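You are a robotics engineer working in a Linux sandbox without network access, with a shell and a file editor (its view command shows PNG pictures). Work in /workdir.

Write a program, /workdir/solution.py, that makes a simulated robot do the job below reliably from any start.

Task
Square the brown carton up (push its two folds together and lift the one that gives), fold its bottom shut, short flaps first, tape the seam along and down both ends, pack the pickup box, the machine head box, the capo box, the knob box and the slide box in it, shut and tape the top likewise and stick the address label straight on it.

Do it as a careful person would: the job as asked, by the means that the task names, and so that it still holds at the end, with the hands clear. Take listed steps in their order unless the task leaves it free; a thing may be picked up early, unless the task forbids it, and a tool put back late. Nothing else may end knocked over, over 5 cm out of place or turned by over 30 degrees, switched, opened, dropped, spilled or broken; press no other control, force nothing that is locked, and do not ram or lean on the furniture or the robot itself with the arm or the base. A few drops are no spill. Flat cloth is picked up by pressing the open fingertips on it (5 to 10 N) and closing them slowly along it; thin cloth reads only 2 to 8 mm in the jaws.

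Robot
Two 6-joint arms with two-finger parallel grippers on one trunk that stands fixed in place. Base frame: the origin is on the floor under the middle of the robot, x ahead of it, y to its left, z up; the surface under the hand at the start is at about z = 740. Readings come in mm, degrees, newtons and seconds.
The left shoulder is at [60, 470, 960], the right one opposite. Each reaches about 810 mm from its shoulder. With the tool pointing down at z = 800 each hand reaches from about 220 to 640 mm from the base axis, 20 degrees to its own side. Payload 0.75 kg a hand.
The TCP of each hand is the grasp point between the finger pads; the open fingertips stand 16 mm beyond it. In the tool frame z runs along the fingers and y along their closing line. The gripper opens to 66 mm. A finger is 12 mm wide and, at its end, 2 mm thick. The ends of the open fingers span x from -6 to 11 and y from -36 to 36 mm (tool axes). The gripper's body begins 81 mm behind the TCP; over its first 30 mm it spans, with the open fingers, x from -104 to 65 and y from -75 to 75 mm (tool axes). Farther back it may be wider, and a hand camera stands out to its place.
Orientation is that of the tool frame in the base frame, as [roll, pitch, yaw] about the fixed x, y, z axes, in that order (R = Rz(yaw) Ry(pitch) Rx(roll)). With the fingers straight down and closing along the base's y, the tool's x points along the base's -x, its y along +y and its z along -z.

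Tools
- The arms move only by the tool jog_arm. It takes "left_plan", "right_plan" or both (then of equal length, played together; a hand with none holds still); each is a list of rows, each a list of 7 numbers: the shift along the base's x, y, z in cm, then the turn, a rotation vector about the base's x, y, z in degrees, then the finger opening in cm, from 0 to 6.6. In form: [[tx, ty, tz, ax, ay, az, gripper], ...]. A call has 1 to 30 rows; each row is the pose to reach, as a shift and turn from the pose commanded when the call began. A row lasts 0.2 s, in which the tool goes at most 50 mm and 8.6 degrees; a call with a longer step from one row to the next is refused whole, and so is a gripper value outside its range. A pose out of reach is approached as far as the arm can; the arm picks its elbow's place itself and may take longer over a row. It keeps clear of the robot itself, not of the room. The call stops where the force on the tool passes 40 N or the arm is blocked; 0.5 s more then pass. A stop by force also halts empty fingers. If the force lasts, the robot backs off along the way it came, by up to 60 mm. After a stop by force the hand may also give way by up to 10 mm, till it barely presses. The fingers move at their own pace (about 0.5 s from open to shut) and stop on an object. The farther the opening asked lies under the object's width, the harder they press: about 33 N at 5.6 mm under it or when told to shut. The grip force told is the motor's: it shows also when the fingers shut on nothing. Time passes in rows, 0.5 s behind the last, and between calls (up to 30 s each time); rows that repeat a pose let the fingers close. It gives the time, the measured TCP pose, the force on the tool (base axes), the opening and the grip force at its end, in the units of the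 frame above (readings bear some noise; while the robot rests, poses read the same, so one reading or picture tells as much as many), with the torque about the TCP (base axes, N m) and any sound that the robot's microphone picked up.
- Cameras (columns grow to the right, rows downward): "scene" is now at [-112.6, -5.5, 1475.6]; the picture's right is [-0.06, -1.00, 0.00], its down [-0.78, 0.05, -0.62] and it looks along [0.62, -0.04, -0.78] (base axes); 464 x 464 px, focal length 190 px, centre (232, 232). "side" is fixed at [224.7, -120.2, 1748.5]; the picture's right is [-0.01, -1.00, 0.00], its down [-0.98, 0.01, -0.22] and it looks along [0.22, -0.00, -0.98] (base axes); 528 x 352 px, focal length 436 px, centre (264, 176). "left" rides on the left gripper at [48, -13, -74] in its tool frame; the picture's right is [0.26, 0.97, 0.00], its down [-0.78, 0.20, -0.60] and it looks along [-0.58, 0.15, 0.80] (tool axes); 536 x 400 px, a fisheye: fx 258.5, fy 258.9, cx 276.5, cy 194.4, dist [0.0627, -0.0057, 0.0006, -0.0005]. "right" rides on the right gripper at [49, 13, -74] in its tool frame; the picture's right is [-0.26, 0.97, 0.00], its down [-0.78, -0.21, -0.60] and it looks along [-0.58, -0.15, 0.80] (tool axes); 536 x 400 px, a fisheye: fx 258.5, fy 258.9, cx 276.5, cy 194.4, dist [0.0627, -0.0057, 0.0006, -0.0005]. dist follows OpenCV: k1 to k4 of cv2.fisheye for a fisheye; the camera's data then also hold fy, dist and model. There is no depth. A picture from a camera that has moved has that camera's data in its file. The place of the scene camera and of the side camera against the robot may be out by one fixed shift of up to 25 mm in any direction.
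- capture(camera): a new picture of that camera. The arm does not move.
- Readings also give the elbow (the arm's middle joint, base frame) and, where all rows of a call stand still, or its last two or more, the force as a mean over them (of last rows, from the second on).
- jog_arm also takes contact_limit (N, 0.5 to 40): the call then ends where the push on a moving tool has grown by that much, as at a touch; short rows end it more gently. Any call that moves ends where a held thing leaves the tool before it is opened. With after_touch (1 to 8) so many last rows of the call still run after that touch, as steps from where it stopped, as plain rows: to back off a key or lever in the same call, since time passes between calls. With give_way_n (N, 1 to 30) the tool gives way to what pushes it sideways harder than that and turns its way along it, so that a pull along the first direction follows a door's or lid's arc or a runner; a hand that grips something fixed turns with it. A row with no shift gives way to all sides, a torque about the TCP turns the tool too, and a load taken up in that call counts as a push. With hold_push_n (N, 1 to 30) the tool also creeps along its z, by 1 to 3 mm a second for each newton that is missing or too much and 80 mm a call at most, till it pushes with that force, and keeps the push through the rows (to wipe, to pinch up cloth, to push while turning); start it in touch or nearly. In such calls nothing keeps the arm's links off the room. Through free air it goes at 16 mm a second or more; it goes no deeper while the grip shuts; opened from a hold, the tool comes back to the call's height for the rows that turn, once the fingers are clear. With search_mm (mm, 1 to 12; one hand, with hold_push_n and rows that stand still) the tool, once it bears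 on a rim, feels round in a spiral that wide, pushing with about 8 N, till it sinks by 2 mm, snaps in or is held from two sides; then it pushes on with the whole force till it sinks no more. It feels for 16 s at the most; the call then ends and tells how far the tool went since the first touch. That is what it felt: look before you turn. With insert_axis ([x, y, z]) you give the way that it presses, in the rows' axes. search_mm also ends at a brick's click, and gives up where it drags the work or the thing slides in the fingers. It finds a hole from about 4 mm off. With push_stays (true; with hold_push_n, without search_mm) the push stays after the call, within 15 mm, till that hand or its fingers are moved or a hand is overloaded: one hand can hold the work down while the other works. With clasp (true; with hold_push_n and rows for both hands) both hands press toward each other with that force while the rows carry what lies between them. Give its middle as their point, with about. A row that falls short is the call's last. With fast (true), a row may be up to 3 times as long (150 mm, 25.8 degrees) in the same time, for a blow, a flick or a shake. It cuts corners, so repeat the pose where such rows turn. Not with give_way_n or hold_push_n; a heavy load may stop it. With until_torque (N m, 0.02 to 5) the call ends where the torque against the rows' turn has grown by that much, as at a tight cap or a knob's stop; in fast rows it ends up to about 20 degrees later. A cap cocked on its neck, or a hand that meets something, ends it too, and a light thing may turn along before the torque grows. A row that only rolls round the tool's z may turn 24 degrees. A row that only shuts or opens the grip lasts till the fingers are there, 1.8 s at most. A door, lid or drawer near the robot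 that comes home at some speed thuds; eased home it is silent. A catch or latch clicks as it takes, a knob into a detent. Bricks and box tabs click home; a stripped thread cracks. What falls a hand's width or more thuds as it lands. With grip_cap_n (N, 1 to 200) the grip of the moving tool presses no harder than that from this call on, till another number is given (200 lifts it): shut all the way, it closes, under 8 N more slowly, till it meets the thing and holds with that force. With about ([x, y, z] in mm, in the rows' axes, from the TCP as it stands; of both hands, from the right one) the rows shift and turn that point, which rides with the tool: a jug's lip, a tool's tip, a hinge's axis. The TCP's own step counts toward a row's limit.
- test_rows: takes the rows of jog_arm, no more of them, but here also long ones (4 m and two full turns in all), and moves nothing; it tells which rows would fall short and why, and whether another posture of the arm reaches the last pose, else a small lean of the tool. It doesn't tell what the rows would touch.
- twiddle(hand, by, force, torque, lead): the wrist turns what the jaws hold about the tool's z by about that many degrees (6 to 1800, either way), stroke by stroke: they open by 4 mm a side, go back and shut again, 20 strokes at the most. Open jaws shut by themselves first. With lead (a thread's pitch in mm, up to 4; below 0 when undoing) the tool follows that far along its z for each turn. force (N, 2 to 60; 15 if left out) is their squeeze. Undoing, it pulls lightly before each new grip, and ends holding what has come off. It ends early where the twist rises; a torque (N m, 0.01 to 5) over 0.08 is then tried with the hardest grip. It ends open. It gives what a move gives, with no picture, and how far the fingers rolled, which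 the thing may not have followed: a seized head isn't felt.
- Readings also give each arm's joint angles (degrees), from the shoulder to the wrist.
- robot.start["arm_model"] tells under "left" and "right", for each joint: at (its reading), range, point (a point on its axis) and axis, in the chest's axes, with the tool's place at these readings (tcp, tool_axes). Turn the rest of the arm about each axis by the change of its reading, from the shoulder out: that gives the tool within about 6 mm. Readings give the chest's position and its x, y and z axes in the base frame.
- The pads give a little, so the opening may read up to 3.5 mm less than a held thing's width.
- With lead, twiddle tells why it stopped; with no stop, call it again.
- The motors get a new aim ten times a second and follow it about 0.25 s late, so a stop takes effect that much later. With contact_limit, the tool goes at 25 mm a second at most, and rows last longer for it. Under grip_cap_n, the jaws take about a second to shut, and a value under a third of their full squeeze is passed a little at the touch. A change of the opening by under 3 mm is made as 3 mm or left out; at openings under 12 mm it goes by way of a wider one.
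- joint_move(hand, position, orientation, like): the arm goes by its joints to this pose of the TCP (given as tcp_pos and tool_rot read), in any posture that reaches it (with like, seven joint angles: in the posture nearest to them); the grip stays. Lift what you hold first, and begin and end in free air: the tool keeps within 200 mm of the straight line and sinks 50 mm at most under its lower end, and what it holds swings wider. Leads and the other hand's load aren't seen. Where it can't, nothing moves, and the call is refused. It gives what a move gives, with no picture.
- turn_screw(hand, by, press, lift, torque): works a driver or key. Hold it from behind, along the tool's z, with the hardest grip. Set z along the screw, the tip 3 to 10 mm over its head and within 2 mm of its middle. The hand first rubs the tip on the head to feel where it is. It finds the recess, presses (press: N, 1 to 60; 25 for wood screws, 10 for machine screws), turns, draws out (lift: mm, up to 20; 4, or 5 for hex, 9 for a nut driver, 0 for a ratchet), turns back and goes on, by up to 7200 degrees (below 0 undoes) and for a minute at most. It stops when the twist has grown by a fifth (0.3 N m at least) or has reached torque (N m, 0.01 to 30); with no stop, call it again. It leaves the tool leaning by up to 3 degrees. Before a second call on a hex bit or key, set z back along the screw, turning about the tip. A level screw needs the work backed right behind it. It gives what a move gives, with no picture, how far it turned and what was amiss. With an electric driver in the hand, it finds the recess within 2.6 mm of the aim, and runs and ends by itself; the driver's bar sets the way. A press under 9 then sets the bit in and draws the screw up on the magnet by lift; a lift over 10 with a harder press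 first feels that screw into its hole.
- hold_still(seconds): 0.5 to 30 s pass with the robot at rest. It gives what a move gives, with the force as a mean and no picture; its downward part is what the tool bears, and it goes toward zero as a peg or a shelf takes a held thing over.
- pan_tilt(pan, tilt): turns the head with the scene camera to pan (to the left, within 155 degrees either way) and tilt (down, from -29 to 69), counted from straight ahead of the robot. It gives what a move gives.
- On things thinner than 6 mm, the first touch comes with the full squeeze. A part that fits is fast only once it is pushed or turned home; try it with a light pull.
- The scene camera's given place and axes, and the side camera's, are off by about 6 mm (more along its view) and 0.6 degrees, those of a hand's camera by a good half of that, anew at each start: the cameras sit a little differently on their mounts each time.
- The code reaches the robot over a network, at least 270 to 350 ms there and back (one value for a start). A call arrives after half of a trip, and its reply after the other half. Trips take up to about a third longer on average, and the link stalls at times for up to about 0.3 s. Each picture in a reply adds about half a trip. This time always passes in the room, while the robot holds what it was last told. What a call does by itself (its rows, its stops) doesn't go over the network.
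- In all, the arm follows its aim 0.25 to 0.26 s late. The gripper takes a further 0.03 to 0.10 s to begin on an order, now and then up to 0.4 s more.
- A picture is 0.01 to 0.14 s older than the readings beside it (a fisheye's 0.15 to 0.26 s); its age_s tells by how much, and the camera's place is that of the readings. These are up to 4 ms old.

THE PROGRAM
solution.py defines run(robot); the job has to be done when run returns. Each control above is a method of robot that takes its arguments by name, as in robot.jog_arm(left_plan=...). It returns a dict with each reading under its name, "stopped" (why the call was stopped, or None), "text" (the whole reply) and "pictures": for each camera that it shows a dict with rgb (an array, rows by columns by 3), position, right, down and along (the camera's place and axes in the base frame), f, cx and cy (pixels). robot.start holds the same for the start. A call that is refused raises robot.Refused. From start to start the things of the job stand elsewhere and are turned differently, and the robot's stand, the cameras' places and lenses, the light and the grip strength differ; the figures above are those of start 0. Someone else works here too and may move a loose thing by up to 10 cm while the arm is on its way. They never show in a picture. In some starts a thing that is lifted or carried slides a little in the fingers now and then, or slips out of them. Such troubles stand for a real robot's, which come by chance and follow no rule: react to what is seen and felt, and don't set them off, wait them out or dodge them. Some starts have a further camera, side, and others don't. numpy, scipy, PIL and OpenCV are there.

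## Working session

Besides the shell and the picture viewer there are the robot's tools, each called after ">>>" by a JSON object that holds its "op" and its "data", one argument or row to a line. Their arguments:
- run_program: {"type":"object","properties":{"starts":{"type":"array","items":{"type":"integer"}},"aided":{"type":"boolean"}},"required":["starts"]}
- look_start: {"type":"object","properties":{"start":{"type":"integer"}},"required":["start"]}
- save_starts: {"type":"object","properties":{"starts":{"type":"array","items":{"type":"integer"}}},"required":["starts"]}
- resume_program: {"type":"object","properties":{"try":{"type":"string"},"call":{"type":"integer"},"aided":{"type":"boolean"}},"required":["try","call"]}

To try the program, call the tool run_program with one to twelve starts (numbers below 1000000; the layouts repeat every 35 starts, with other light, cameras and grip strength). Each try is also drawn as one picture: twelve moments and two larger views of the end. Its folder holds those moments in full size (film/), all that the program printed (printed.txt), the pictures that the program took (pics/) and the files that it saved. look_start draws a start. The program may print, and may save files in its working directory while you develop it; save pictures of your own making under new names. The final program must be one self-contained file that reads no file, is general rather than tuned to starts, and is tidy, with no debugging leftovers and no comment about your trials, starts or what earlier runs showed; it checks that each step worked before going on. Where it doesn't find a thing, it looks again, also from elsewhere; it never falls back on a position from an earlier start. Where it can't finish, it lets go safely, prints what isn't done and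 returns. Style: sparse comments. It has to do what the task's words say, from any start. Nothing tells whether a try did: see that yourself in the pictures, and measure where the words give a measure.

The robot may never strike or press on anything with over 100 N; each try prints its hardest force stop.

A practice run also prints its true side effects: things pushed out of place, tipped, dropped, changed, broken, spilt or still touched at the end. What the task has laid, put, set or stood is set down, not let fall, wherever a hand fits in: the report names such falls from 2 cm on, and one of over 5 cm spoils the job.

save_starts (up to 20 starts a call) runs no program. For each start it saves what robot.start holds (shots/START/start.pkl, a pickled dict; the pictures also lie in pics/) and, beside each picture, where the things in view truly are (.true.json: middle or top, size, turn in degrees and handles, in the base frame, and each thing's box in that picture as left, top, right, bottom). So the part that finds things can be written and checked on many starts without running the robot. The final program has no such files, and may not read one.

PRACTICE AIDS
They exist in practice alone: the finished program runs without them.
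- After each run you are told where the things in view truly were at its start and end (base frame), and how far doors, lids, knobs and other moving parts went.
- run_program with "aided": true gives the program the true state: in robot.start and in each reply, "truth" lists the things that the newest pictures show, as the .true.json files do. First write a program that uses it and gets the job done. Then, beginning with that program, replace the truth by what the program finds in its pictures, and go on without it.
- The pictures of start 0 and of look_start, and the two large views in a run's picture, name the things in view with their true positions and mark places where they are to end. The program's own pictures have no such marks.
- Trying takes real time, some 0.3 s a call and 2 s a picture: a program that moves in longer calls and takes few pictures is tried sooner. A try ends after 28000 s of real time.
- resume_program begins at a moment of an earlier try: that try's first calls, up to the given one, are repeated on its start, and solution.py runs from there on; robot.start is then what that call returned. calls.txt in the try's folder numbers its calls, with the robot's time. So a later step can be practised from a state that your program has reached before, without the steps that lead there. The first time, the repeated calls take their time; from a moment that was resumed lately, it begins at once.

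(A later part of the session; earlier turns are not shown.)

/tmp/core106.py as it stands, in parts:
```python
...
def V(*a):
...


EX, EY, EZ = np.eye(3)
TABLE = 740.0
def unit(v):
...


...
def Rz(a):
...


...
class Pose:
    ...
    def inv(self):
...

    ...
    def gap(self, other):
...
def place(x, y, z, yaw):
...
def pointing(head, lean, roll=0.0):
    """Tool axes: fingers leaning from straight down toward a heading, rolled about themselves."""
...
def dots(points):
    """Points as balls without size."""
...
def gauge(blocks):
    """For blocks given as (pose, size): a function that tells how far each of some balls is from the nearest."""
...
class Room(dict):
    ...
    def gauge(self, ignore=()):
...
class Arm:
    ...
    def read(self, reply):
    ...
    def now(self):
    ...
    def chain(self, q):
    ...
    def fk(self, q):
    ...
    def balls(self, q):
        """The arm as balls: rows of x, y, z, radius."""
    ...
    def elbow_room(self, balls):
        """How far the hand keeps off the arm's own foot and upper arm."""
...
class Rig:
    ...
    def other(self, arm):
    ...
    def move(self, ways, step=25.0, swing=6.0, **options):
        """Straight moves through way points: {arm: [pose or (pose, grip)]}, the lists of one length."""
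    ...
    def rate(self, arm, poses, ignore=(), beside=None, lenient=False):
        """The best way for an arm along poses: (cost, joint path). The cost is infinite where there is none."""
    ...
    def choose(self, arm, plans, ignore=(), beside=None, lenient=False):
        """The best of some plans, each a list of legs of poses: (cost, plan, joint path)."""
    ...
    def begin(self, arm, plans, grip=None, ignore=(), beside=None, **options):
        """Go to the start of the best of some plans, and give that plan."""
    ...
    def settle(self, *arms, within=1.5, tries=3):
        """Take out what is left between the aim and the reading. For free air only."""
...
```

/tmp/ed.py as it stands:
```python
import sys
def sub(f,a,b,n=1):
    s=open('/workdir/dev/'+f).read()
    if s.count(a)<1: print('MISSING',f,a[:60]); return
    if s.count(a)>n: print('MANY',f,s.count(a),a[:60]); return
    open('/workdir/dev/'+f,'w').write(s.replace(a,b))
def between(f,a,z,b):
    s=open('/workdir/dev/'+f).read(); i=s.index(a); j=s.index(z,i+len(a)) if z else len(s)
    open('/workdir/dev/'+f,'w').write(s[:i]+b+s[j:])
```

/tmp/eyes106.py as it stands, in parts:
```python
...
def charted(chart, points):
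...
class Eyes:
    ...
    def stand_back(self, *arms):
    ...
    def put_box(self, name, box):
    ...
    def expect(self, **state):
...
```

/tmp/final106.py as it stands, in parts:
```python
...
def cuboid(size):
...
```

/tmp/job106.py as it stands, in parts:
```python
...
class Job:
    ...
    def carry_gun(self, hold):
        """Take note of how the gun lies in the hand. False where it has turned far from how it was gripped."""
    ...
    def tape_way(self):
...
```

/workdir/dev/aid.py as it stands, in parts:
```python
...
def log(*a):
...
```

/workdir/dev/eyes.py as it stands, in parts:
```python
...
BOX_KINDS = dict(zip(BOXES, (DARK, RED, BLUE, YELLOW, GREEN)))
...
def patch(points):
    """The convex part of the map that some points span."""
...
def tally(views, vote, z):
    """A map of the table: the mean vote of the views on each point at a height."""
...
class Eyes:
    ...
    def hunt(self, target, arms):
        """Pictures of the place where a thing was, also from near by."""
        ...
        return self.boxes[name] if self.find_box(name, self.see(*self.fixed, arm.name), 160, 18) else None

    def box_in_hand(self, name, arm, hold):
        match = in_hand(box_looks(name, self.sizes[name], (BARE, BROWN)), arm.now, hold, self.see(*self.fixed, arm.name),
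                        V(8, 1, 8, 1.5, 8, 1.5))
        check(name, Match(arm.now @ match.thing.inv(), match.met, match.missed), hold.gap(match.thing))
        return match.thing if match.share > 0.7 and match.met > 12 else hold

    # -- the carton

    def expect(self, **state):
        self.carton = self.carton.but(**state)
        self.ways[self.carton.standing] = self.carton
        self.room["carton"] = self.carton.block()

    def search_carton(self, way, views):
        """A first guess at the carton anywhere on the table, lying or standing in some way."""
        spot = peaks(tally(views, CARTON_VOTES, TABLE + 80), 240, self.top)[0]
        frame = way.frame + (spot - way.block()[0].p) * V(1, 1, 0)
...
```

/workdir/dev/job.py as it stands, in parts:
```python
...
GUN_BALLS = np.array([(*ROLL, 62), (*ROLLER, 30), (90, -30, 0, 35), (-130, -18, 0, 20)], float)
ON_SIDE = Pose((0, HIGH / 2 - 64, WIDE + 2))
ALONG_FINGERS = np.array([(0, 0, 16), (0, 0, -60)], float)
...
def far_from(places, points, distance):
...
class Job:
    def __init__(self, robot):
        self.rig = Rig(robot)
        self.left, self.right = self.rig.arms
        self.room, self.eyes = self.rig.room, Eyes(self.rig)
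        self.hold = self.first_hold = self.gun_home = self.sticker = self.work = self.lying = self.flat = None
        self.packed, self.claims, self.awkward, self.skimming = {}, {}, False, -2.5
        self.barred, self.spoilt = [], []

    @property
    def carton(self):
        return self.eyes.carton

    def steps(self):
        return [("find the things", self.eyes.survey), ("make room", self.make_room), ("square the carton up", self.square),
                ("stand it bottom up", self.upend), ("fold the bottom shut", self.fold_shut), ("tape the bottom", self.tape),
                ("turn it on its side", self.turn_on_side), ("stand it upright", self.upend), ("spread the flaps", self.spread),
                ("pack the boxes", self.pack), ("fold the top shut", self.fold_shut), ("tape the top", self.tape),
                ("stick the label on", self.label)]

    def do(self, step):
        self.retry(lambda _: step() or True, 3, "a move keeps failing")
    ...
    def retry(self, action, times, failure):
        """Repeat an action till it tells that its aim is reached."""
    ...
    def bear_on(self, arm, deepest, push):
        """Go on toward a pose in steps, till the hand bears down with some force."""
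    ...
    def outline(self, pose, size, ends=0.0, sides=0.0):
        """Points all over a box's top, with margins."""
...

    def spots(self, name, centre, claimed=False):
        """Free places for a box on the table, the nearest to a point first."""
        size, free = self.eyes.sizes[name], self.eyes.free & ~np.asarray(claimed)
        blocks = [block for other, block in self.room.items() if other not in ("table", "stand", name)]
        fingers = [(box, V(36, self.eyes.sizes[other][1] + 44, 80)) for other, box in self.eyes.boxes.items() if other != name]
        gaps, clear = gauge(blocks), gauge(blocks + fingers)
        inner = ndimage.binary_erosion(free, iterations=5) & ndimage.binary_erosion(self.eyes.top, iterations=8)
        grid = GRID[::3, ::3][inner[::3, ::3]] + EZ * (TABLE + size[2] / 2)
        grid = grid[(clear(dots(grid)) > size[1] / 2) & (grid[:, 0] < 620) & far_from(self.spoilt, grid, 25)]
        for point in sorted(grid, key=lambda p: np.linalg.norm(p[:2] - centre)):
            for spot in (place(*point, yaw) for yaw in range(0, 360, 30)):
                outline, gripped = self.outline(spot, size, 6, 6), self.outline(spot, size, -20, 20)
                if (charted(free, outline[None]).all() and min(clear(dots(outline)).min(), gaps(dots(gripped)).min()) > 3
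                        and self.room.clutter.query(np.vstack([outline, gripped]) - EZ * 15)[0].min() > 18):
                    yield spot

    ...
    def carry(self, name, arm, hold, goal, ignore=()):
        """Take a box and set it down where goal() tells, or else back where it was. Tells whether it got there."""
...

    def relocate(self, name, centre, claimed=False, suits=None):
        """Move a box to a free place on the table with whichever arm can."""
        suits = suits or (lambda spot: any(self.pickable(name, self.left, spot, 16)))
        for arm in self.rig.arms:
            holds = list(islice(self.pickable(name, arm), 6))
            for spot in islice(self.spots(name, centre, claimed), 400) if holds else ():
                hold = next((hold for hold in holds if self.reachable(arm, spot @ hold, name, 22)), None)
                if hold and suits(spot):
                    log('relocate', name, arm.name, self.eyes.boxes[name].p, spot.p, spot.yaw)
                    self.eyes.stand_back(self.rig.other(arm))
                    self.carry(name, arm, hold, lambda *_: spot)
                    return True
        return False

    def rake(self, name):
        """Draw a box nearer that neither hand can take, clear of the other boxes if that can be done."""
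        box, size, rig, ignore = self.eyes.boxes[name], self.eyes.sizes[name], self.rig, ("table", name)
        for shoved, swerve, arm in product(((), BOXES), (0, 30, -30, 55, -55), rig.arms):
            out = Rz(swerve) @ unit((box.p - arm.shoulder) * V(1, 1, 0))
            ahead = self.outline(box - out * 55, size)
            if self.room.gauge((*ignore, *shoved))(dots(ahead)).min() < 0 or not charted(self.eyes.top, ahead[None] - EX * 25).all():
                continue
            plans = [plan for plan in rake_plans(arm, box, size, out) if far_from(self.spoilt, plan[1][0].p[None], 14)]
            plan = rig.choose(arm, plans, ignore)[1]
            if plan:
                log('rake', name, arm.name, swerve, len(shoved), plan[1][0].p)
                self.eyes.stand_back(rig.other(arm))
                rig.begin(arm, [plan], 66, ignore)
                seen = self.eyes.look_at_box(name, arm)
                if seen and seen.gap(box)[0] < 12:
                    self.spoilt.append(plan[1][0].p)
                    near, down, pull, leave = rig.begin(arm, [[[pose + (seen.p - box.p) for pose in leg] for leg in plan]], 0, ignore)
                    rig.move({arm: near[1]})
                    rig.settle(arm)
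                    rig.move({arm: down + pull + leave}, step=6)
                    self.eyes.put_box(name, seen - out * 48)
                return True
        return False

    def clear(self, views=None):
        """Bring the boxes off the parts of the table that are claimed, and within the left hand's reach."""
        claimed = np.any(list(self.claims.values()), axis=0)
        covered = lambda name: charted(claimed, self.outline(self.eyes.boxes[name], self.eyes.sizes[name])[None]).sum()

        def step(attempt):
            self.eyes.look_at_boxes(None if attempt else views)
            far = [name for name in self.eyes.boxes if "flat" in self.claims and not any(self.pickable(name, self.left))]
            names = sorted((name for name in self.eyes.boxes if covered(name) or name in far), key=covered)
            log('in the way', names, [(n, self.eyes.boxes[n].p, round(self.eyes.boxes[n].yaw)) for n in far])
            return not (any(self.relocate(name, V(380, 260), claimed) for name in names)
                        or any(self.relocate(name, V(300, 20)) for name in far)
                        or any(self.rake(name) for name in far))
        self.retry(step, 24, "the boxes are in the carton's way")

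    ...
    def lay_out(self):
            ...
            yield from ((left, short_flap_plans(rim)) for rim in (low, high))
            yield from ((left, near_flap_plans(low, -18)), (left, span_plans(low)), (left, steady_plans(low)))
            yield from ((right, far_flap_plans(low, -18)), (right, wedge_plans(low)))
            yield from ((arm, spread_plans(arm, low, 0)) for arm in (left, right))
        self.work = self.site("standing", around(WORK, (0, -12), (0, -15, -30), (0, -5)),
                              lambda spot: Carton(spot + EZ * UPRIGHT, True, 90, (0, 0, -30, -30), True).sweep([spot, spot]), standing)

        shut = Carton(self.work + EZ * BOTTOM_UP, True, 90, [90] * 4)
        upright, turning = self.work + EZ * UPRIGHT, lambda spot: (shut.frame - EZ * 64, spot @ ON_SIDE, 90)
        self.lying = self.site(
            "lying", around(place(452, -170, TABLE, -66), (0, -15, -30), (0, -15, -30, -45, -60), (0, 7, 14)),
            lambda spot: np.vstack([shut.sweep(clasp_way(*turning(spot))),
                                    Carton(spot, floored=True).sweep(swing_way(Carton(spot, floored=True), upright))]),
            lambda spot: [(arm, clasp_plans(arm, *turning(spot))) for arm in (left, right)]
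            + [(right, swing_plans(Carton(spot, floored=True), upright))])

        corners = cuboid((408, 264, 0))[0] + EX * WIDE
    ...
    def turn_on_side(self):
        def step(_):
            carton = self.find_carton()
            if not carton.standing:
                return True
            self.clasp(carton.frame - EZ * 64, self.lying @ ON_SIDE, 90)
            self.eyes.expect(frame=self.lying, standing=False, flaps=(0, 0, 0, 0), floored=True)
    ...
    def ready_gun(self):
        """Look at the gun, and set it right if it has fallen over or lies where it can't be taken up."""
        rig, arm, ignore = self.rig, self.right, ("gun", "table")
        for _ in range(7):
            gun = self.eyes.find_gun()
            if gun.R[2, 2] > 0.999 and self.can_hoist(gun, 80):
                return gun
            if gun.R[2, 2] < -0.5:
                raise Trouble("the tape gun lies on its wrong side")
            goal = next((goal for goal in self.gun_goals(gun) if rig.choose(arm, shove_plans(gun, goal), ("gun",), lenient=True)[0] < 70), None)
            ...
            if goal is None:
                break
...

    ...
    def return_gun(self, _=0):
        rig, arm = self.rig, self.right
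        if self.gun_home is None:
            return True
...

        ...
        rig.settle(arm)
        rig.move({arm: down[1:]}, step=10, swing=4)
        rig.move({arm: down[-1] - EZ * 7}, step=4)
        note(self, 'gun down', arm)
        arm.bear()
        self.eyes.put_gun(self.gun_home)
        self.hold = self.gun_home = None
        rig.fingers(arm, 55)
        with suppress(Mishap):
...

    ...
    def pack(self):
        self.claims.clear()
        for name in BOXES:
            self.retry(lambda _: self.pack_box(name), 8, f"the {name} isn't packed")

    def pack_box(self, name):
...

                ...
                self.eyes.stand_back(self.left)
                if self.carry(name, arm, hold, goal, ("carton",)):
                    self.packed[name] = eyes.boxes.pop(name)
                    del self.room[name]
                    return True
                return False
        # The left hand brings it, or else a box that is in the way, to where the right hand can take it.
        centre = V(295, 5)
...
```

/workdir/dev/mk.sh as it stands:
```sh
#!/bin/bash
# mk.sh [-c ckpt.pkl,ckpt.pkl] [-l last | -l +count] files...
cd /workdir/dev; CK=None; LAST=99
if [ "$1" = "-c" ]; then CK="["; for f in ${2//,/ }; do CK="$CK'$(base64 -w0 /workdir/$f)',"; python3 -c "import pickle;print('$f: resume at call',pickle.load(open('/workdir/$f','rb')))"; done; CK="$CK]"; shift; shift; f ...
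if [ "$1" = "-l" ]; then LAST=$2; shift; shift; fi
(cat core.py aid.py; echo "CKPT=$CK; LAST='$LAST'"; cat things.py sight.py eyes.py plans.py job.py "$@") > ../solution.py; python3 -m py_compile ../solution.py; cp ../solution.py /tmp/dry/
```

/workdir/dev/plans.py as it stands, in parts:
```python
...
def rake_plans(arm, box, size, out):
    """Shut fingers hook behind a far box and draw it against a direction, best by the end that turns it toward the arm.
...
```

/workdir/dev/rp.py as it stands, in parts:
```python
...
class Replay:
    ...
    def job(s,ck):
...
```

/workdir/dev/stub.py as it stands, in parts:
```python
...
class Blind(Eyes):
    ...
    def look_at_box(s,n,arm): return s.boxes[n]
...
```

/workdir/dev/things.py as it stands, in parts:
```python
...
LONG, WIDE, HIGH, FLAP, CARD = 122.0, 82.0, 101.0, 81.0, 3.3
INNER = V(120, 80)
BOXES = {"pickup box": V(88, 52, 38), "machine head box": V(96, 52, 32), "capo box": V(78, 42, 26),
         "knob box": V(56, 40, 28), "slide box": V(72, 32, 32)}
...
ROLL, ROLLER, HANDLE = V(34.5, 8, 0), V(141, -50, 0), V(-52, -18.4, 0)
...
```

```bash
cd /workdir; cat > /tmp/e2.py <<'EOF'
exec(open('/tmp/ed.py').read())
between('job.py','    def rake(self, name):','    def clear(self, views=None):','''    def rakes(self, name):
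        """Ways to draw a box nearer, as (cost, arm, direction, plan). Shoving other boxes along costs much."""
        box, size, ignore = self.eyes.boxes[name], self.eyes.sizes[name], ("table", name)
        for swerve, arm in product((0, 30, -30, 55, -55), self.rig.arms):
            out = Rz(swerve) @ unit((box.p - arm.shoulder) * V(1, 1, 0))
            ahead = self.outline(box - out * 55, size)
            shoves, jams = (self.room.gauge(passed)(dots(ahead)).min() < 0 for passed in (ignore, (*ignore, *BOXES)))
            if not jams and charted(self.eyes.top, ahead[None] - EX * 25).all():
                plans = [plan for plan in rake_plans(arm, box, size, out) if far_from(self.spoilt, plan[1][0].p[None], 14)]
                cost, plan, _ = self.rig.choose(arm, plans, ignore)
                if plan:
                    yield cost + abs(swerve) / 3 + 100 * shoves, arm, out, plan

    def rake(self, name):
        """Draw a box nearer that neither hand can take, or else move one that is in the way of that."""
        rig, boxes, ignore = self.rig, self.eyes.boxes, ("table", name)
        box, way = boxes[name], min(self.rakes(name), key=lambda way: way[0], default=None)
        if way is None:
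            return any(self.relocate(other, V(380, 260)) for other in boxes if 0 < boxes[other].gap(box)[0] < 160)
        _, arm, out, plan = way
        log('rake', name, arm.name, round(way[0]), box.p, out, plan[1][0].p)
        self.eyes.stand_back(rig.other(arm))
        rig.begin(arm, [plan], 66, ignore)
        seen = self.eyes.look_at_box(name, arm)
        if seen and seen.gap(box)[0] < 12:
            self.spoilt.append(plan[1][0].p)
            near, down, pull, leave = rig.begin(arm, [[[pose + (seen.p - box.p) for pose in leg] for leg in plan]], 0, ignore)
            rig.move({arm: near[1]})
            rig.settle(arm)
            rig.move({arm: down + pull + leave}, step=6)
            self.eyes.put_box(name, seen - out * 48)
        return True

''')
sub('job.py','''    def steps(self):''','''    @property
    def claimed(self):
        return np.any(list(self.claims.values()), axis=0)

    def steps(self):''')
sub('job.py','def spots(self, name, centre, claimed=False):','def spots(self, name, centre, claimed):')
sub('job.py','def relocate(self, name, centre, claimed=False, suits=None):','def relocate(self, name, centre, suits=None, anywhere=False):')
sub('job.py','islice(self.spots(name, centre, claimed), 400)','islice(self.spots(name, centre, not anywhere and self.claimed), 400)')
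sub('job.py','''        claimed = np.any(list(self.claims.values()), axis=0)
        covered = lambda name: charted(claimed, ''','''        covered = lambda name: charted(self.claimed, ''')
sub('job.py','self.relocate(name, V(380, 260), claimed) for name in names','self.relocate(name, V(380, 260)) for name in names')
sub('job.py','self.relocate(name, V(300, 20)) for name in far','self.relocate(name, V(300, 20), anywhere=True) for name in far')
# gun
sub('job.py','''        rig.move({arm: down[1:]}, step=10, swing=4)
        rig.move({arm: down[-1] - EZ * 7}, step=4)
''','''        try:
            rig.move({arm: down[1:]}, step=10, swing=4)
            self.bear_on(arm, down[-1] - EZ * 7, 2)
        except Mishap:
            if arm.now.gap(down[-1])[0] > 15:
                raise
''')
sub('job.py','rig, arm, ignore = self.rig, self.right, ("gun", "table")\n        for _ in range(7):','rig, arm = self.rig, self.right\n        for _ in range(7):')
# clasp point
sub('job.py','ON_SIDE = Pose((0, HIGH / 2 - 64, WIDE + 2))','''# How far from its bottom the carton is clasped to turn it: about at its balance, lest it swing between the hands.
BALANCE = 57
ON_SIDE = Pose((0, HIGH / 2 - BALANCE, WIDE + 2))''')
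sub('job.py','shut.frame - EZ * 64','shut.frame - EZ * BALANCE')
sub('job.py','carton.frame - EZ * 64','carton.frame - EZ * BALANCE')
EOF
python3 /tmp/e2.py; grep -n "64" dev/job.py dev/plans.py | head; grep -n "relocate(" dev/job.py; cat dev/stub.py | head -60
```

```text
dev/job.py:324:        corners = cuboid((408, 264, 0))[0] + EX * WIDE
dev/plans.py:55:    return inside(tube, [plan(head, lean) for lean in (68, 64, 60) for head in (55, 48, 63)])
dev/plans.py:102:        return [[at(angle - 28, 64, 0) + V(-45, 0, 25), at(angle - 28, 64, 0)], fold + [fold[-1] - EZ * 17],
dev/plans.py:273:    return [[at(27, 110), at(27, 80)], [at(27, 64), at(18, 50), at(8, 32), at(2, 16), at(0, 6)], [at(-18, 11), at(-50, 16), at(-90, 70)]]
213:    def relocate(self, name, centre, suits=None, anywhere=False):
245:            return any(self.relocate(other, V(380, 260)) for other in boxes if 0 < boxes[other].gap(box)[0] < 160)
269:            return not (any(self.relocate(name, V(380, 260)) for name in names)
270:                        or any(self.relocate(name, V(300, 20), anywhere=True) for name in far)
850:        hand_over = lambda limit: self.relocate(
852:        if not (hand_over(12) or any(self.relocate(other, V(380, 300)) for other in others
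def note(job,tag,*arms,roller=False):
    rig=job.rig; F=job.carton.frame; x=''
    if roller: x=f"roller{F.inv()@(job.right.now@job.hold.inv()@ROLLER)} {job.heard().count('rip')}rip {'snap'*job.heard().count('snap')}"
    log(f"{tag} #{rig.robot.n}",*[f"{a.name[0]} e{F.R.T@(a.now.p-a.aim.p)} F{F.R.T@a.force} w{a.width:.0f}" for a in arms],x,'|',re.sub(r' (bw|rw)=[-0-9.]*','',cstate(rig.reply)))
def check(name,m,*more):
    T=Counted.T; s=f"  see {name} #{Counted.last} {m.met:.0f}/{m.missed:.0f}"; p=m.thing
    if name=='carton':
        g=lambda n: T.get('brown carton '+n,{}).get('now'); fl=('left','right','back','front') if p.floored and p.standing else ('left','right','front','back'); t=T.get('brown carton inside')
        s+=f" {p.frame.p} {p.frame.yaw:.0f} {'S' if p.standing else 'L'} skew {p.skew:.0f}({g('left wall')}) flaps {np.round(p.flaps)}({[g(n+(' top flap' if p.floored else ' bottom flap')) for n in fl]})"
        if t:
            G=place(*t['top'][:2],TABLE,t['yaw']); fr=G@Pose((82*cosd(p.skew),0,0)) if p.standing else G@Pose((0,-44 if p.floored else 44,0))
            s+=f" err{(p.frame.p-fr.p)[:2]} {wrap(p.frame.yaw-fr.yaw):.1f}"
    elif p is not None:
        k,o,per={'gun':('red tape gun',0,360),'label':('address label',90,360)}.get(name,(name,0,180)); t=T.get(k)
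        s+=f" {p.p} {p.yaw:.0f}"+(f" err{p.p-t['centre']} {wrap(p.yaw-t['yaw']-o,per):.1f}" if t else '')+' '+' '.join(str(np.round(a,1)) for a in more)
    log(s)
class Blind(Eyes):
    def see(s,*n): return []
    def survey(s):
        T=truth(s.rig.robot.start); s.top=GRID[...,0]>245; s.free=(GRID[...,0]>262)&(GRID[...,0]<680)&(GRID[...,1]<560); pts=[]
        for n,t in T.items():
            if n in BOXES: s.put_box(n,place(*t['centre'],t['yaw']))
        t=T['address label']; s.put_label(place(*t['centre'],t['yaw']+90)); t=T.get('red tape gun',dict(centre=(540,-560,769),yaw=5)); s.put_gun(place(*t['centre'],t['yaw']))
        s.room['wall']=(Pose((300,min(t['centre'][1]-245,-760)-110,1000)),(2000,200,1000))
        t=T['brown carton inside']; s.carton=Carton(place(*t['top'][:2],TABLE,t['yaw'])@Pose((0,44,0)),skew=2); s.expect()
        P=s.rig.robot.start.get('clutter')
        if P is not None: s.room.clutter=cKDTree(P[0]); s.free=P[1]
    def look_at_gun(s): return s.gun
    def find_gun(s): return s.gun
    def look_at_label(s): return s.label
    def label_on_feeder(s): return False
    def label_on_carton(s,p): return True
    def seam_taped(s): return True,True
    def gun_in_hand(s,arm,hold,v=None): return hold
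    def look_at_boxes(s,v=None): pass
    def look_at_box(s,n,arm): return s.boxes[n]
    def box_in_hand(s,n,arm,hold): return hold
    def look_at_carton(s,v=None): s.expect(); return s.carton
FIRST=0
def run(robot):
    global Eyes
    if DRY: Eyes=Blind
    robot=Counted(robot)
    job=restore(robot) if CKPT else Job(robot)
    if DRY: job.eyes.__class__=Blind
    steps=job.steps()
    first=FIRST if FIRST else getattr(job,'next',0)
    for k in range(first,min(len(steps),int(LAST)+(first if LAST[0]=='+' else 1))):
        log('=====',k,steps[k][0],'t',job.rig.reply['clock'],'call',robot.n); 
        try: job.do(steps[k][1])
        except Trouble as e:
            if DRY: raise
            print('TROUBLE',k,e); return
        job.next=k+1; checkpoint(str(k+1),job,robot)
```

```bash
cd /workdir; bash dev/mk.sh stub.py >/dev/null; cat > /tmp/r2.py <<'EOF'
exec(open('/workdir/dev/rp.py').read())
np.set_printoptions(precision=1,suppress=True,linewidth=200)
R=Replay('106_start33'); J=R.job(5); rig=J.rig; arm=rig.right
J.eyes.expect(frame=place(387.8,-192.6,922,-58)); J.first_hold=Pose(HANDLE, pointing(0, 48, 180)); J.carry_gun(J.first_hold)
del J.room['gun'],J.room['gun handle']
plan=J.tape_way(); c,path=rig.rate(arm,sum(plan,[]),('carton',),lenient=True); print(c)
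for q in path[-26:]:
    b=arm.balls(q); print(q, arm.fk(q).p, round(arm.elbow_room(b)), arm.chain(q)[2])
EOF
python3 /tmp/r2.py 2>&1 | cut -c1-200 | tail -30
```

```text
5.536821514011934
[ 79.5  13.3  79.3 -51.2  79.5  41. ] [ 293.7  -48.1 1100.3] 281 [ 137.5  -50.6 1224.9]
[ 82.4  18.5  73.6 -53.7  84.1  39.8] [ 280.9  -27.8 1096.2] 280 [ 119.9  -22.4 1214.4]
[ 84.7  23.9  69.3 -56.9  88.   38.5] [ 270.4  -11.  1084. ] 279 [ 103.7    3.7 1193.2]
[ 86.8  29.7  64.1 -60.   92.   36.5] [ 260.     5.7 1071.9] 278 [  88.    28.9 1171. ]
[ 88.6  35.9  58.  -63.2  95.9  33.4] [ 249.5   22.5 1059.9] 272 [  72.8   53.3 1147.9]
[ 90.2  42.7  50.5 -66.6  99.8  29.2] [ 239.1   39.2 1047.8] 266 [  58.2   76.6 1124. ]
[ 91.6  50.2  38.5 -68.7 103.3  23.9] [ 226.9   58.7 1041.5] 262 [  44.6   98.3 1113.2]
[ 91.9  52.5  39.5 -71.4 104.   23.1] [ 226.6   59.3 1024.4] 260 [  41.3  103.8 1084.5]
[ 91.4  49.5  45.4 -70.8 102.6  25.7] [ 231.8   50.9 1024.3] 261 [  46.6   95.4 1084.5]
[ 90.8  46.9  50.7 -70.4 101.2  28.2] [ 237.1   42.5 1021.3] 262 [  51.8   87.1 1081.4]
[ 90.7  47.1  53.1 -69.9 100.3  30.6] [ 238.1   40.8 1007.3] 263 [  52.9   85.5 1067.4]
[ 90.6  47.6  56.1 -69.4  98.9  33.9] [239.7  38.4 987.3] 266 [  54.5   83.1 1047.4]
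[ 91.3  50.2  48.8 -68.4 100.3  31.7] [230.9  52.5 993.4] 266 [  47.1   94.8 1059.3]
[ 92.   53.7  39.8 -67.6 102.   28.7] [222.1  66.5 999.4] 266 [  39.8  106.2 1071.2]
[ 91.2  48.   45.1 -64.3  99.4  32.2] [ 226.9   58.6 1016.9] 271 [  48.6   92.2 1100.4]
[ 90.2  42.8  49.3 -61.2  96.8  34.9] [ 231.8   50.7 1034.5] 276 [  57.8   77.2 1129. ]
[ 89.2  38.   52.6 -58.2  94.3  37. ] [ 236.7   42.8 1052. ] 282 [  67.6   61.4 1156.8]
[ 88.   33.5  55.3 -55.2  91.9  38.6] [ 241.7   34.9 1069.6] 287 [  77.9   44.8 1183.7]
[ 86.7  29.3  57.4 -52.1  89.6  39.7] [ 246.6   26.9 1087.2] 291 [  88.7   27.5 1209.6]
[ 85.3  25.4  59.  -48.9  87.3  40.5] [ 251.5   19.  1104.8] 293 [  99.8    9.5 1234.4]
[ 83.3  20.8  62.1 -45.7  84.5  41.2] [ 259.5    6.2 1120.8] 295 [ 113.8  -13.2 1256.2]
[ 81.1  16.6  64.5 -42.3  81.8  41.4] [ 267.5   -6.6 1136.8] 296 [ 128.2  -36.3 1277. ]
[ 78.6  12.7  66.3 -38.5  79.3  41. ] [ 275.5  -19.5 1152.9] 297 [ 142.6  -59.7 1296.7]
[ 75.9   9.2  67.6 -34.4  77.1  40.2] [ 283.4  -32.3 1169. ] 298 [ 157.3  -83.3 1315.3]
[ 72.8   6.   68.4 -29.7  75.1  39. ] [ 291.4  -45.2 1185.1] 299 [ 172.  -107.2 1332.8]
[ 69.5   3.3  68.6 -24.7  73.5  37.4] [ 299.4  -58.  1201.1] 299 [ 186.8 -131.1 1349.1]
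```

```bash
cd /workdir; for f in runs/09[0-9]_start*/log.txt runs/10[0-6]_start*/log.txt; do awk -v f=$f '/^gripped|^gun gripped|^hoisted|^begin|^over|^down|^tape/ {last=last2" < "$1" "$2" "$3; last2=$1" "$2" "$3} /^CARRY|MISHAP.*left the tool|MISHAP.*slipped/ {print f, last, "::", substr($0,1,70)}' $f; done | sed 's/runs.//; s/.log.txt//' | grep -v "slipped out" | head -50
```

```text
097_start18 begin pick left < gripped machine head :: CARRY stopped in row 5 (left hand): the held thing left the tool; the 
097_start18 begin set_down left < over #260 l :: CARRY out of reach 30.9
097_start18 begin set_down left < over #269 l :: CARRY out of reach 30.9
097_start18 begin set_down left < over #279 l :: CARRY out of reach 30.9
097_start18 begin set_down left < over #327 l :: CARRY out of reach 30.9
097_start18 begin set_down left < over #340 l :: CARRY out of reach 30.9
097_start18 begin set_down left < over #352 l :: CARRY out of reach 30.9
097_start19 begin pick left < gripped capo box :: CARRY stopped in row 5 (left hand): the held thing left the tool; the 
097_start30 begin set_down left < over #84 l :: CARRY stopped in row 5 (left hand): the force on the tool passed its l
098_start18 gripped pickup box < begin set_down left :: CARRY stopped in row 5 (left hand): the held thing left the tool; the 
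098_start18 begin pick right < gripped capo box :: CARRY stopped in row 5 (right hand): the held thing left the tool; the
098_start27 begin pick left < gripped pickup box :: CARRY stopped in row 5 (left hand): the held thing left the tool; the 
098_start27 begin pick left < gripped machine head :: CARRY stopped in row 5 (left hand): the held thing left the tool; the 
098_start30 begin set_down left < over #85 l :: CARRY stopped in row 3 (left hand): the force on the tool passed its l
098_start30 begin set_down left < over #99 l :: CARRY stopped in row 5 (left hand): the force on the tool passed its l
098_start30 begin set_down left < over #111 l :: CARRY stopped in row 5 (left hand): the force on the tool passed its l
098_start30 begin set_down left < over #154 l :: CARRY stopped in row 6 (left hand): the force on the tool passed its l
098_start30 begin set_down left < over #166 l :: CARRY stopped in row 3 (left hand): the force on the tool passed its l
098_start30 begin set_down left < over #179 l :: CARRY stopped in row 3 (left hand): the force on the tool passed its l
098_start30 begin set_down left < over #216 l :: CARRY stopped in row 5 (left hand): the force on the tool passed its l
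098_start30 begin set_down left < over #226 l :: CARRY stopped in row 5 (left hand): the force on the tool passed its l
098_start30 begin set_down left < over #237 l :: CARRY stopped in row 5 (left hand): the force on the tool passed its l
098_start30 begin set_down left < over #278 l :: CARRY stopped in row 3 (left hand): the force on the tool passed its l
098_start30 over #278 l < begin set_down left :: CARRY stopped in row 6 (left hand): the force on the tool passed its l
098_start30 begin set_down left < over #300 l :: CARRY stopped in row 6 (left hand): the force on the tool passed its l
098_start30 begin set_down left < over #341 l :: CARRY stopped in row 5 (left hand): the force on the tool passed its l
098_start30 begin set_down left < over #351 l :: CARRY stopped in row 5 (left hand): the force on the tool passed its l
098_start30 begin set_down left < over #365 l :: CARRY stopped in row 5 (left hand): the force on the tool passed its l
098_start30 begin set_down left < over #408 l :: CARRY stopped in row 4 (left hand): the force on the tool passed its l
098_start30 begin set_down left < over #419 l :: CARRY stopped in row 5 (left hand): the force on the tool passed its l
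098_start30 begin set_down left < over #433 l :: CARRY stopped in row 5 (left hand): the force on the tool passed its l
098_start31 begin set_down left < over #1113 l :: CARRY stopped in row 7 (left hand): the force on the tool passed its l
098_start31 over #1113 l < begin set_down left :: CARRY stopped in row 6 (left hand): the force on the tool passed its l
098_start31 begin set_down left < begin set_down left :: CARRY stopped in row 6 (left hand): the force on the tool passed its l
098_start31 begin set_down left < over #1169 l :: CARRY stopped in row 8 (left hand): the force on the tool passed its l
098_start31 over #1169 l < begin set_down left :: CARRY stopped in row 5 (left hand): the force on the tool passed its l
098_start31 begin set_down left < begin set_down left :: CARRY stopped in row 6 (left hand): the force on the tool passed its l
098_start31 begin set_down left < over #1229 l :: CARRY stopped in row 8 (left hand): the force on the tool passed its l
098_start31 begin set_down left < over #1239 l :: CARRY stopped in row 5 (left hand): the force on the tool passed its l
098_start31 over #1239 l < begin set_down left :: CARRY stopped in row 6 (left hand): the force on the tool passed its l
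098_start31 begin set_down left < over #1286 l :: CARRY stopped in row 7 (left hand): the force on the tool passed its l
098_start31 begin set_down left < over #1296 l :: CARRY stopped in row 5 (left hand): the force on the tool passed its l
098_start31 over #1296 l < begin set_down left :: CARRY stopped in row 6 (left hand): the force on the tool passed its l
098_start31 begin set_down left < over #1344 l :: CARRY stopped in row 7 (left hand): the force on the tool passed its l
098_start31 over #1344 l < begin set_down left :: CARRY stopped in row 5 (left hand): the force on the tool passed its l
098_start31 begin set_down left < begin set_down left :: CARRY stopped in row 6 (left hand): the force on the tool passed its l
098_start31 gripped slide box < begin set_down left :: CARRY stopped in row 5 (left hand): the force on the tool passed its l
098_start31 begin set_down left < over #1407 l :: CARRY stopped in row 7 (left hand): the force on the tool passed its l
098_start31 over #1407 l < begin set_down left :: CARRY stopped in row 6 (left hand): the force on the tool passed its l
098_start31 gripped slide box < begin set_down left :: CARRY stopped in row 5 (left hand): the force on the tool passed its l
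```

```bash
cd /workdir; for f in runs/09[0-9]_start*/log.txt runs/10[0-6]_start*/log.txt; do awk -v f=$f '/^gripped|^gun gripped|^hoisted|^begin|^over|^down|^tape/ {last=last2" < "$1" "$2" "$3; last2=$1" "$2" "$3} /^(CARRY|MISHAP|TRAVEL).*left the tool/ {print f, last, "::", substr($0,1,40)}' $f; done | sed 's/runs.//; s/.log.txt//' | head -40
```

```text
097_start16 gripped slide box < begin set_down left :: TRAVEL MISS left stopped in row 27 (left
097_start18 begin pick left < gripped machine head :: CARRY stopped in row 5 (left hand): the 
097_start19 begin pick left < gripped capo box :: CARRY stopped in row 5 (left hand): the 
098_start18 gripped pickup box < begin set_down left :: CARRY stopped in row 5 (left hand): the 
098_start18 begin pick right < gripped capo box :: CARRY stopped in row 5 (right hand): the
098_start27 begin pick left < gripped pickup box :: CARRY stopped in row 5 (left hand): the 
098_start27 begin pick left < gripped machine head :: CARRY stopped in row 5 (left hand): the 
099_start11 begin fetch_gun right < gun gripped #405 :: MISHAP stopped in row 16 (right hand): t
099_start21 begin pick left < gripped capo box :: CARRY stopped in row 5 (left hand): the 
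099_start21 begin fetch_gun right < gun gripped #444 :: MISHAP stopped in row 30 (right hand): t
099_start30 begin return_gun right < begin return_gun right :: MISHAP stopped in row 14 (right hand): t
099_start30 begin pick left < gripped capo box :: CARRY stopped in row 5 (left hand): the 
104_start21 hoisted #488 r < begin flip2 right :: TRAVEL MISS right stopped in row 17 (rig
106_start14 gripped pickup box < begin set_down left :: CARRY stopped in row 5 (left hand): the 
106_start14 begin fetch_gun right < gun gripped #950 :: MISHAP stopped in row 18 (right hand): t
106_start17 begin pick left < gripped machine head :: CARRY stopped in row 5 (left hand): the 
106_start17 begin fetch_gun right < gun gripped #969 :: MISHAP stopped in row 9 (right hand): th
106_start6 begin pick left < gripped capo box :: CARRY stopped in row 5 (left hand): the 
```

```bash
cd /workdir; grep -n "def votes" -A8 dev/sight.py; cat > /tmp/e3.py <<'EOF'
exec(open('/tmp/ed.py').read())
sub('eyes.py','''    # -- the carton

    def expect''','''    def box_in_carton(self, name):
        """Whether a box that has slipped out over the carton lies in it."""
        rim = self.carton.frame
        if np.any(np.abs(rim.inv() @ self.boxes[name].p)[:2] > INNER + 30):
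            return False
        views, inside = self.hunt(rim.p, self.rig.arms[1:])[:1], patch(rim @ cuboid((*2 * INNER, 0))[0])
        shown = [ndimage.uniform_filter(tally(views, np.eye(10)[BOX_KINDS[name]], TABLE + z), 5)[inside].max() for z in (30, 70)]
        log('in carton', name, shown)
        return max(shown) > 0.3

    # -- the carton

    def expect''')
sub('job.py','''            self.retry(lambda _: self.pack_box(name), 8, f"the {name} isn't packed")
''','''            self.retry(lambda _: self.eyes.box_in_carton(name) or self.pack_box(name), 8, f"the {name} isn't packed")
            self.packed[name] = self.eyes.boxes.pop(name)
            del self.room[name]
''')
sub('job.py','''                if self.carry(name, arm, hold, goal, ("carton",)):
                    self.packed[name] = eyes.boxes.pop(name)
                    del self.room[name]
                    return True
                return False
''','''                return self.carry(name, arm, hold, goal, ("carton",))
''')
sub('job.py','''        for name in BOXES:
            self.retry(lambda _: self.eyes.box_in''','''        for name in list(self.eyes.boxes and [name for name in BOXES if name not in self.packed]):
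            self.retry(lambda _: self.eyes.box_in''')
sub('job.py','''list(self.eyes.boxes and [name for name in BOXES if name not in self.packed])''','''BOXES''')
EOF
python3 /tmp/e3.py; grep -n "def pack" -A16 dev/job.py | head -24; grep -n "HIDDEN" dev/sight.py | head -4
```

```text
13:def votes(own, behind=(BARE,)):
14-    """For each kind of pixel: 1 where it shows a thing, -1 where it shows what can only lie behind it."""
15-    table = np.zeros(10, np.float32)
16-    table[list(own)], table[list(behind)] = 1, -1
17-    return table
18-
19-
20-def table_tint(rgb):
21-    pixels = rgb[::2, ::2].reshape(-1, 3) + 4.0
821:    def pack(self):
822-        self.claims.clear()
823-        for name in BOXES:
824-            self.retry(lambda _: self.eyes.box_in_carton(name) or self.pack_box(name), 8, f"the {name} isn't packed")
825-            self.packed[name] = self.eyes.boxes.pop(name)
826-            del self.room[name]
827-
828:    def pack_box(self, name):
829-        eyes, arm = self.eyes, self.right
830-        eyes.look_at_boxes()
831-        size, side = eyes.sizes[name], int(name in STACKS[1])
832-        floor = sum(eyes.sizes[other][2] for other in STACKS[side] if other in self.packed)
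833-
834-        def goal(watcher=None):
835-            if watcher:
836-                eyes.look_at_carton()
837-            return self.carton.frame @ place((2 * side - 1) * (40 + min(16, size[0] / 2 - 18)), 0,
838-                                             6 - HIGH + floor + size[2] / 2, end + 180 * (1 - side))
839-
840-        for hold in self.pickable(name, arm, packing=True):
841-            end = 0 if hold.p[0] < 0 else 180
842-            if self.reachable(arm, goal() @ hold, name, ignore=("carton",), height=180):
843-                self.eyes.stand_back(self.left)
844-                return self.carry(name, arm, hold, goal, ("carton",))
5:BARE, BROWN, ORANGE, RED, YELLOW, BLUE, GREEN, PALE, DARK, HIDDEN = range(10)
84:        self.kind[(mask > 0) & self.dim] = HIDDEN
```

```bash
cd /workdir; sed -i 's/np.eye(10)\[BOX_KINDS\[name\]\]/votes([BOX_KINDS[name]], ())/' dev/eyes.py; bash dev/mk.sh stub.py; cat dev/da.sh; timeout 500 bash dev/da.sh 2 33 2>&1 | tail -8 | cut -c1-200
```

```text
#!/bin/bash
# dry-run many layouts, two at a time
cd /workdir/dev; export OMP_NUM_THREADS=1 OPENBLAS_NUM_THREADS=1
echo ${@:-$(seq 0 34)} | tr ' ' '\n' | xargs -P2 -I{} sh -c 'python3 dry.py {} > /tmp/dry/{}.out 2>&1; echo {} $(grep -c relocate /tmp/dry/{}/log.txt) $(grep "^site" /tmp/dry/{}/log.txt | sed "s/site \(.\)[a-z]*/\1/; s/740\. *//; s/\.[0-9]*//g") $(grep "trying again" /tmp/dry/{}.out | sort | uniq -c | cut -c1-90) $(tail -1 /tmp/dry/{}.out | sed "s/<run_path>.//" | cut -c1-100)'
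33 10 s 16 [ 378 -182 ] -52 83 l 13 [ 452 -170 ] -66 74 f 36 [430 20 ] -104 23 dry ok, clock 1369
2 9 s 15 [ 378 -182 ] -52 82 l 12 [ 452 -170 ] -66 72 f 29 [390 -10 ] -104 80 dry ok, clock 1385
```

>>> {"op": "run_program", "data": {
  "starts": [2,3,26,33,21,36,40,44,45,47,50,57],
  "aided": true
}}

```text
start 2: the program ran to its end; ended at 2030 s after 1116 calls; force stops 0; side effects: none; picture: runs/107_start2/film.png
truly, at the start (base frame, mm): brown carton middle [412.0, -52.0, 742.0], turned -85.0 degrees; pickup box middle [314.0, 264.0, 759.0], turned -20.0 degrees; brown carton inside top [368.0, -56.0, 823.0], turned -85.0 degrees; machine head box middle [439.0, 281.0, 756.0], turned 37.0 degrees; capo box middle [366.0, 119.0, 753.0], turned 6.0 degrees; knob box middle [666.0, 139.0, 754.0], turned -137.0 degrees; slide box middle [536.0, 142.0, 756.0], turned -150.0 degrees; address label middle [584.0, 273.0, 815.0], turned -98.0 degrees; brown carton front bottom flap middle [321.0, -60.0, 742.0], turned to 0.0 degrees (shut 90.0, open 0.0); brown carton left bottom flap middle [322.0, -19.0, 748.0], turned to 0.0 degrees (shut 90.0, open 0.0); brown carton back bottom flap middle [334.0, -219.0, 751.0], turned to 0.0 degrees (shut 90.0, open 0.0); brown carton left wall middle [409.0, -12.0, 748.0], turned to 2.0 degrees (shut 90.0, open 0.0); brown carton back wall middle [425.0, -212.0, 751.0], turned to 178.0 degrees (shut 90.0, open 0.0); label feeder middle [609.0, 269.0, 777.0], turned -98.0 degrees; brown carton front top flap middle [503.0, -45.0, 742.0], turned to 0.0 degrees (shut 90.0, open 0.0); brown carton left top flap middle [496.0, -5.0, 748.0], turned to 0.0 degrees (shut 90.0, open 0.0)
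truly, at the end (base frame, mm): brown carton middle [437.0, -110.0, 792.0], turned -53.0 degrees; address label middle [341.0, -185.0, 845.0], turned -141.0 degrees; red tape gun middle [415.0, -447.0, 769.0], turned 19.0 degrees; brown carton left top flap middle [325.0, -97.0, 839.0], turned to 89.8 degrees (shut 90.0, open 0.0); brown carton left wall middle [300.0, -65.0, 792.0], turned to 87.6 degrees (shut 90.0, open 0.0); brown carton right top flap middle [421.0, -228.0, 839.0], turned to 89.8 degrees (shut 90.0, open 0.0); brown carton front top flap middle [404.0, -135.0, 843.0], turned to 90.1 degrees (shut 90.0, open 0.0); brown carton back top flap middle [343.0, -190.0, 843.0], turned to 90.1 degrees (shut 90.0, open 0.0); brown carton right wall middle [447.0, -259.0, 792.0], turned to 87.6 degrees (shut 90.0, open 0.0); brown carton back wall middle [310.0, -214.0, 792.0], turned to 92.4 degrees (shut 90.0, open 0.0); label feeder middle [610.0, 269.0, 777.0], turned -97.0 degrees
truly, parts that move: brown carton front bottom flap turns from 90 (shut) to 0 (open) degrees: 0 at the start, -3.6 to 90.5 on the way, 90 at the end; brown carton left bottom flap turns from 90 (shut) to 0 (open) degrees: 0 at the start, 0 to 95.1 on the way, 89.7 at the end; brown carton back bottom flap turns from 90 (shut) to 0 (open) degrees: 0 at the start, -5.8 to 90.3 on the way, 90 at the end; brown carton left wall turns from 90 (shut) to 0 (open) degrees: 2 at the start, 2 to 91.8 on the way, 87.6 at the end; brown carton back wall turns from 90 (shut) to 0 (open) degrees: 178 at the start, 88.2 to 178 on the way, 92.4 at the end; brown carton front top flap turns from 90 (shut) to 0 (open) degrees: 0 at the start, -39.7 to 90.3 on the way, 90.1 at the end; brown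 carton left top flap turns from 90 (shut) to 0 (open) degrees: 0 at the start, 0 to 93.5 on the way, 89.8 at the end; brown carton right bottom flap turns from 90 (shut) to 0 (open) degrees: -0 at the start, -0 to 96 on the way, 89.7 at the end
trying again: stopped in row 5 (left hand): the held thing left the tool; the commanded pose is now the measured one
trying again: the pickup box has slipped out
trying again: stopped in row 17 (right hand): the held thing left the tool; the commanded pose is now the measured one

start 3: the program ran to its end; ended at 1975 s after 1070 calls; force stops 0; side effects: none; picture: runs/107_start3/film.png
truly, at the start (base frame, mm): brown carton middle [428.0, -295.0, 742.0], turned -90.0 degrees; pickup box middle [332.0, 25.0, 759.0], turned -36.0 degrees; brown carton inside top [384.0, -295.0, 823.0], turned -90.0 degrees; machine head box middle [425.0, 101.0, 756.0], turned 89.0 degrees; capo box middle [350.0, -109.0, 753.0], turned -120.0 degrees; knob box middle [346.0, 160.0, 754.0], turned 94.0 degrees; slide box middle [463.0, -110.0, 756.0], turned 166.0 degrees; address label middle [527.0, 24.0, 815.0], turned -93.0 degrees; label feeder middle [553.0, 22.0, 777.0], turned -93.0 degrees; brown carton left wall middle [428.0, -255.0, 748.0], turned to 2.0 degrees (shut 90.0, open 0.0); brown carton left bottom flap middle [340.0, -256.0, 748.0], turned to 0.0 degrees (shut 90.0, open 0.0); brown carton front bottom flap middle [337.0, -296.0, 742.0], turned to 0.0 degrees (shut 90.0, open 0.0); brown carton back wall middle [429.0, -455.0, 751.0], turned to 178.0 degrees (shut 90.0, open 0.0); brown carton back bottom flap middle [338.0, -456.0, 751.0], turned to 0.0 degrees (shut 90.0, open 0.0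); brown carton left top flap middle [515.0, -254.0, 748.0], turned to 0.0 degrees (shut 90.0, open 0.0); brown carton front top flap middle [519.0, -294.0, 742.0], turned to 0.0 degrees (shut 90.0, open 0.0)
truly, at the end (base frame, mm): brown carton middle [448.0, -112.0, 792.0], turned -54.0 degrees; address label middle [349.0, -188.0, 846.0], turned -142.0 degrees; brown carton left top flap middle [334.0, -94.0, 839.0], turned to 89.9 degrees (shut 90.0, open 0.0); brown carton left wall middle [310.0, -62.0, 792.0], turned to 89.8 degrees (shut 90.0, open 0.0); brown carton right top flap middle [430.0, -226.0, 839.0], turned to 89.9 degrees (shut 90.0, open 0.0); brown carton front top flap middle [415.0, -136.0, 843.0], turned to 90.1 degrees (shut 90.0, open 0.0); label feeder middle [553.0, 22.0, 777.0], turned -93.0 degrees; brown carton back top flap middle [349.0, -184.0, 843.0], turned to 90.2 degrees (shut 90.0, open 0.0); brown carton right wall middle [454.0, -259.0, 792.0], turned to 89.8 degrees (shut 90.0, open 0.0); brown carton back wall middle [316.0, -208.0, 792.0], turned to 90.2 degrees (shut 90.0, open 0.0); red tape gun middle [530.0, -685.0, 769.0], turned 27.0 degrees
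truly, parts that move: brown carton left wall turns from 90 (shut) to 0 (open) degrees: 2 at the start, 2 to 91.6 on the way, 89.8 at the end; brown carton left bottom flap turns from 90 (shut) to 0 (open) degrees: 0 at the start, 0 to 94.5 on the way, 89.7 at the end; brown carton front bottom flap turns from 90 (shut) to 0 (open) degrees: 0 at the start, -3.3 to 90.4 on the way, 90 at the end; brown carton back wall turns from 90 (shut) to 0 (open) degrees: 178 at the start, 88.4 to 178 on the way, 90.2 at the end; brown carton back bottom flap turns from 90 (shut) to 0 (open) degrees: 0 at the start, -2 to 90.3 on the way, 90 at the end; brown carton left top flap turns from 90 (shut) to 0 (open) degrees: 0 at the start, 0 to 93.7 on the way, 89.9 at the end; brown carton front top flap turns from 90 (shut) to 0 (open) degrees: 0 at the start, -38.9 to 90.3 on the way, 90.1 at the end; brown carton back top flap turns from 90 (shut) to 0 (open) degrees: 0 at the start, -33.5 to 90.3 on the way, 90.2 at the end

start 26: the program ran to its end; ended at 2022 s after 1065 calls; force stops 1, the hardest at 41 N; side effects: none; picture: runs/107_start26/film.png
truly, at the start (base frame, mm): pickup box middle [303.0, 52.0, 759.0], turned -8.0 degrees; brown carton inside top [365.0, -330.0, 823.0], turned -90.0 degrees; machine head box middle [420.0, -19.0, 756.0], turned -99.0 degrees; capo box middle [320.0, -138.0, 753.0], turned -2.0 degrees; knob box middle [470.0, -165.0, 754.0], turned -99.0 degrees; slide box middle [635.0, -149.0, 756.0], turned 179.0 degrees; address label middle [520.0, -30.0, 815.0], turned -90.0 degrees; machine head middle [354.0, 538.0, 765.0], turned 0.0 degrees; machine head middle [354.0, 643.0, 765.0], turned 0.0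 degrees; machine head middle [298.0, 538.0, 765.0], turned 0.0 degrees; machine head middle [298.0, 643.0, 765.0], turned 0.0 degrees; brown carton left bottom flap middle [323.0, -290.0, 748.0], turned to 0.0 degrees (shut 90.0, open 0.0); brown carton front bottom flap middle [319.0, -330.0, 742.0], turned to 0.0 degrees (shut 90.0, open 0.0); brown carton left wall middle [410.0, -290.0, 748.0], turned to 2.0 degrees (shut 90.0, open 0.0); bass neck middle [568.0, 518.0, 752.0], turned -90.0 degrees; brown carton back bottom flap middle [319.0, -490.0, 751.0], turned to 0.0 degrees (shut 90.0, open 0.0)
truly, at the end (base frame, mm): brown carton middle [438.0, -121.0, 792.0], turned -54.0 degrees; address label middle [341.0, -201.0, 846.0], turned -143.0 degrees; brown carton left top flap middle [327.0, -106.0, 839.0], turned to 90.0 degrees (shut 90.0, open 0.0); brown carton right top flap middle [421.0, -239.0, 839.0], turned to 90.0 degrees (shut 90.0, open 0.0); brown carton left wall middle [302.0, -75.0, 792.0], turned to 87.6 degrees (shut 90.0, open 0.0); brown carton back top flap middle [343.0, -199.0, 843.0], turned to 90.3 degrees (shut 90.0, open 0.0); brown carton front top flap middle [405.0, -145.0, 843.0], turned to 90.1 degrees (shut 90.0, open 0.0); brown carton right wall middle [447.0, -270.0, 792.0], turned to 87.6 degrees (shut 90.0, open 0.0); label feeder middle [546.0, -30.0, 777.0], turned -90.0 degrees; brown carton back wall middle [310.0, -224.0, 792.0], turned to 92.4 degrees (shut 90.0, open 0.0); red tape gun middle [445.0, -751.0, 769.0], turned 9.0 degrees
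truly, parts that move: brown carton left bottom flap turns from 90 (shut) to 0 (open) degrees: 0 at the start, 0 to 94.8 on the way, 89.7 at the end; brown carton front bottom flap turns from 90 (shut) to 0 (open) degrees: 0 at the start, -3.3 to 90.3 on the way, 90 at the end; brown carton left wall turns from 90 (shut) to 0 (open) degrees: 2 at the start, 2 to 94.9 on the way, 87.6 at the end; brown carton back bottom flap turns from 90 (shut) to 0 (open) degrees: 0 at the start, -7.2 to 90.3 on the way, 90 at the end; brown carton back wall turns from 90 (shut) to 0 (open) degrees: 178 at the start, 85.1 to 178 on the way, 92.4 at the end; brown carton left top flap turns from 90 (shut) to 0 (open) degrees: 0 at the start, 0 to 93.4 on the way, 90 at the end; brown carton front top flap turns from 90 (shut) to 0 (open) degrees: 0 at the start, -39.1 to 90.3 on the way, 90.1 at the end; brown carton back top flap turns from 90 (shut) to 0 (open) degrees: 0 at the start, -38.6 to 90.4 on the way, 90.3 at the end
trying again: stopped in row 2 (right hand): the force on the tool passed its limit at 41 N (the readings are from after the stop); the commanded pose is now the measured one

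start 33: the program ran to its end; ended at 2361 s after 1235 calls; force stops 2, the hardest at 40 N; side effects: none; picture: runs/107_start33/film.png
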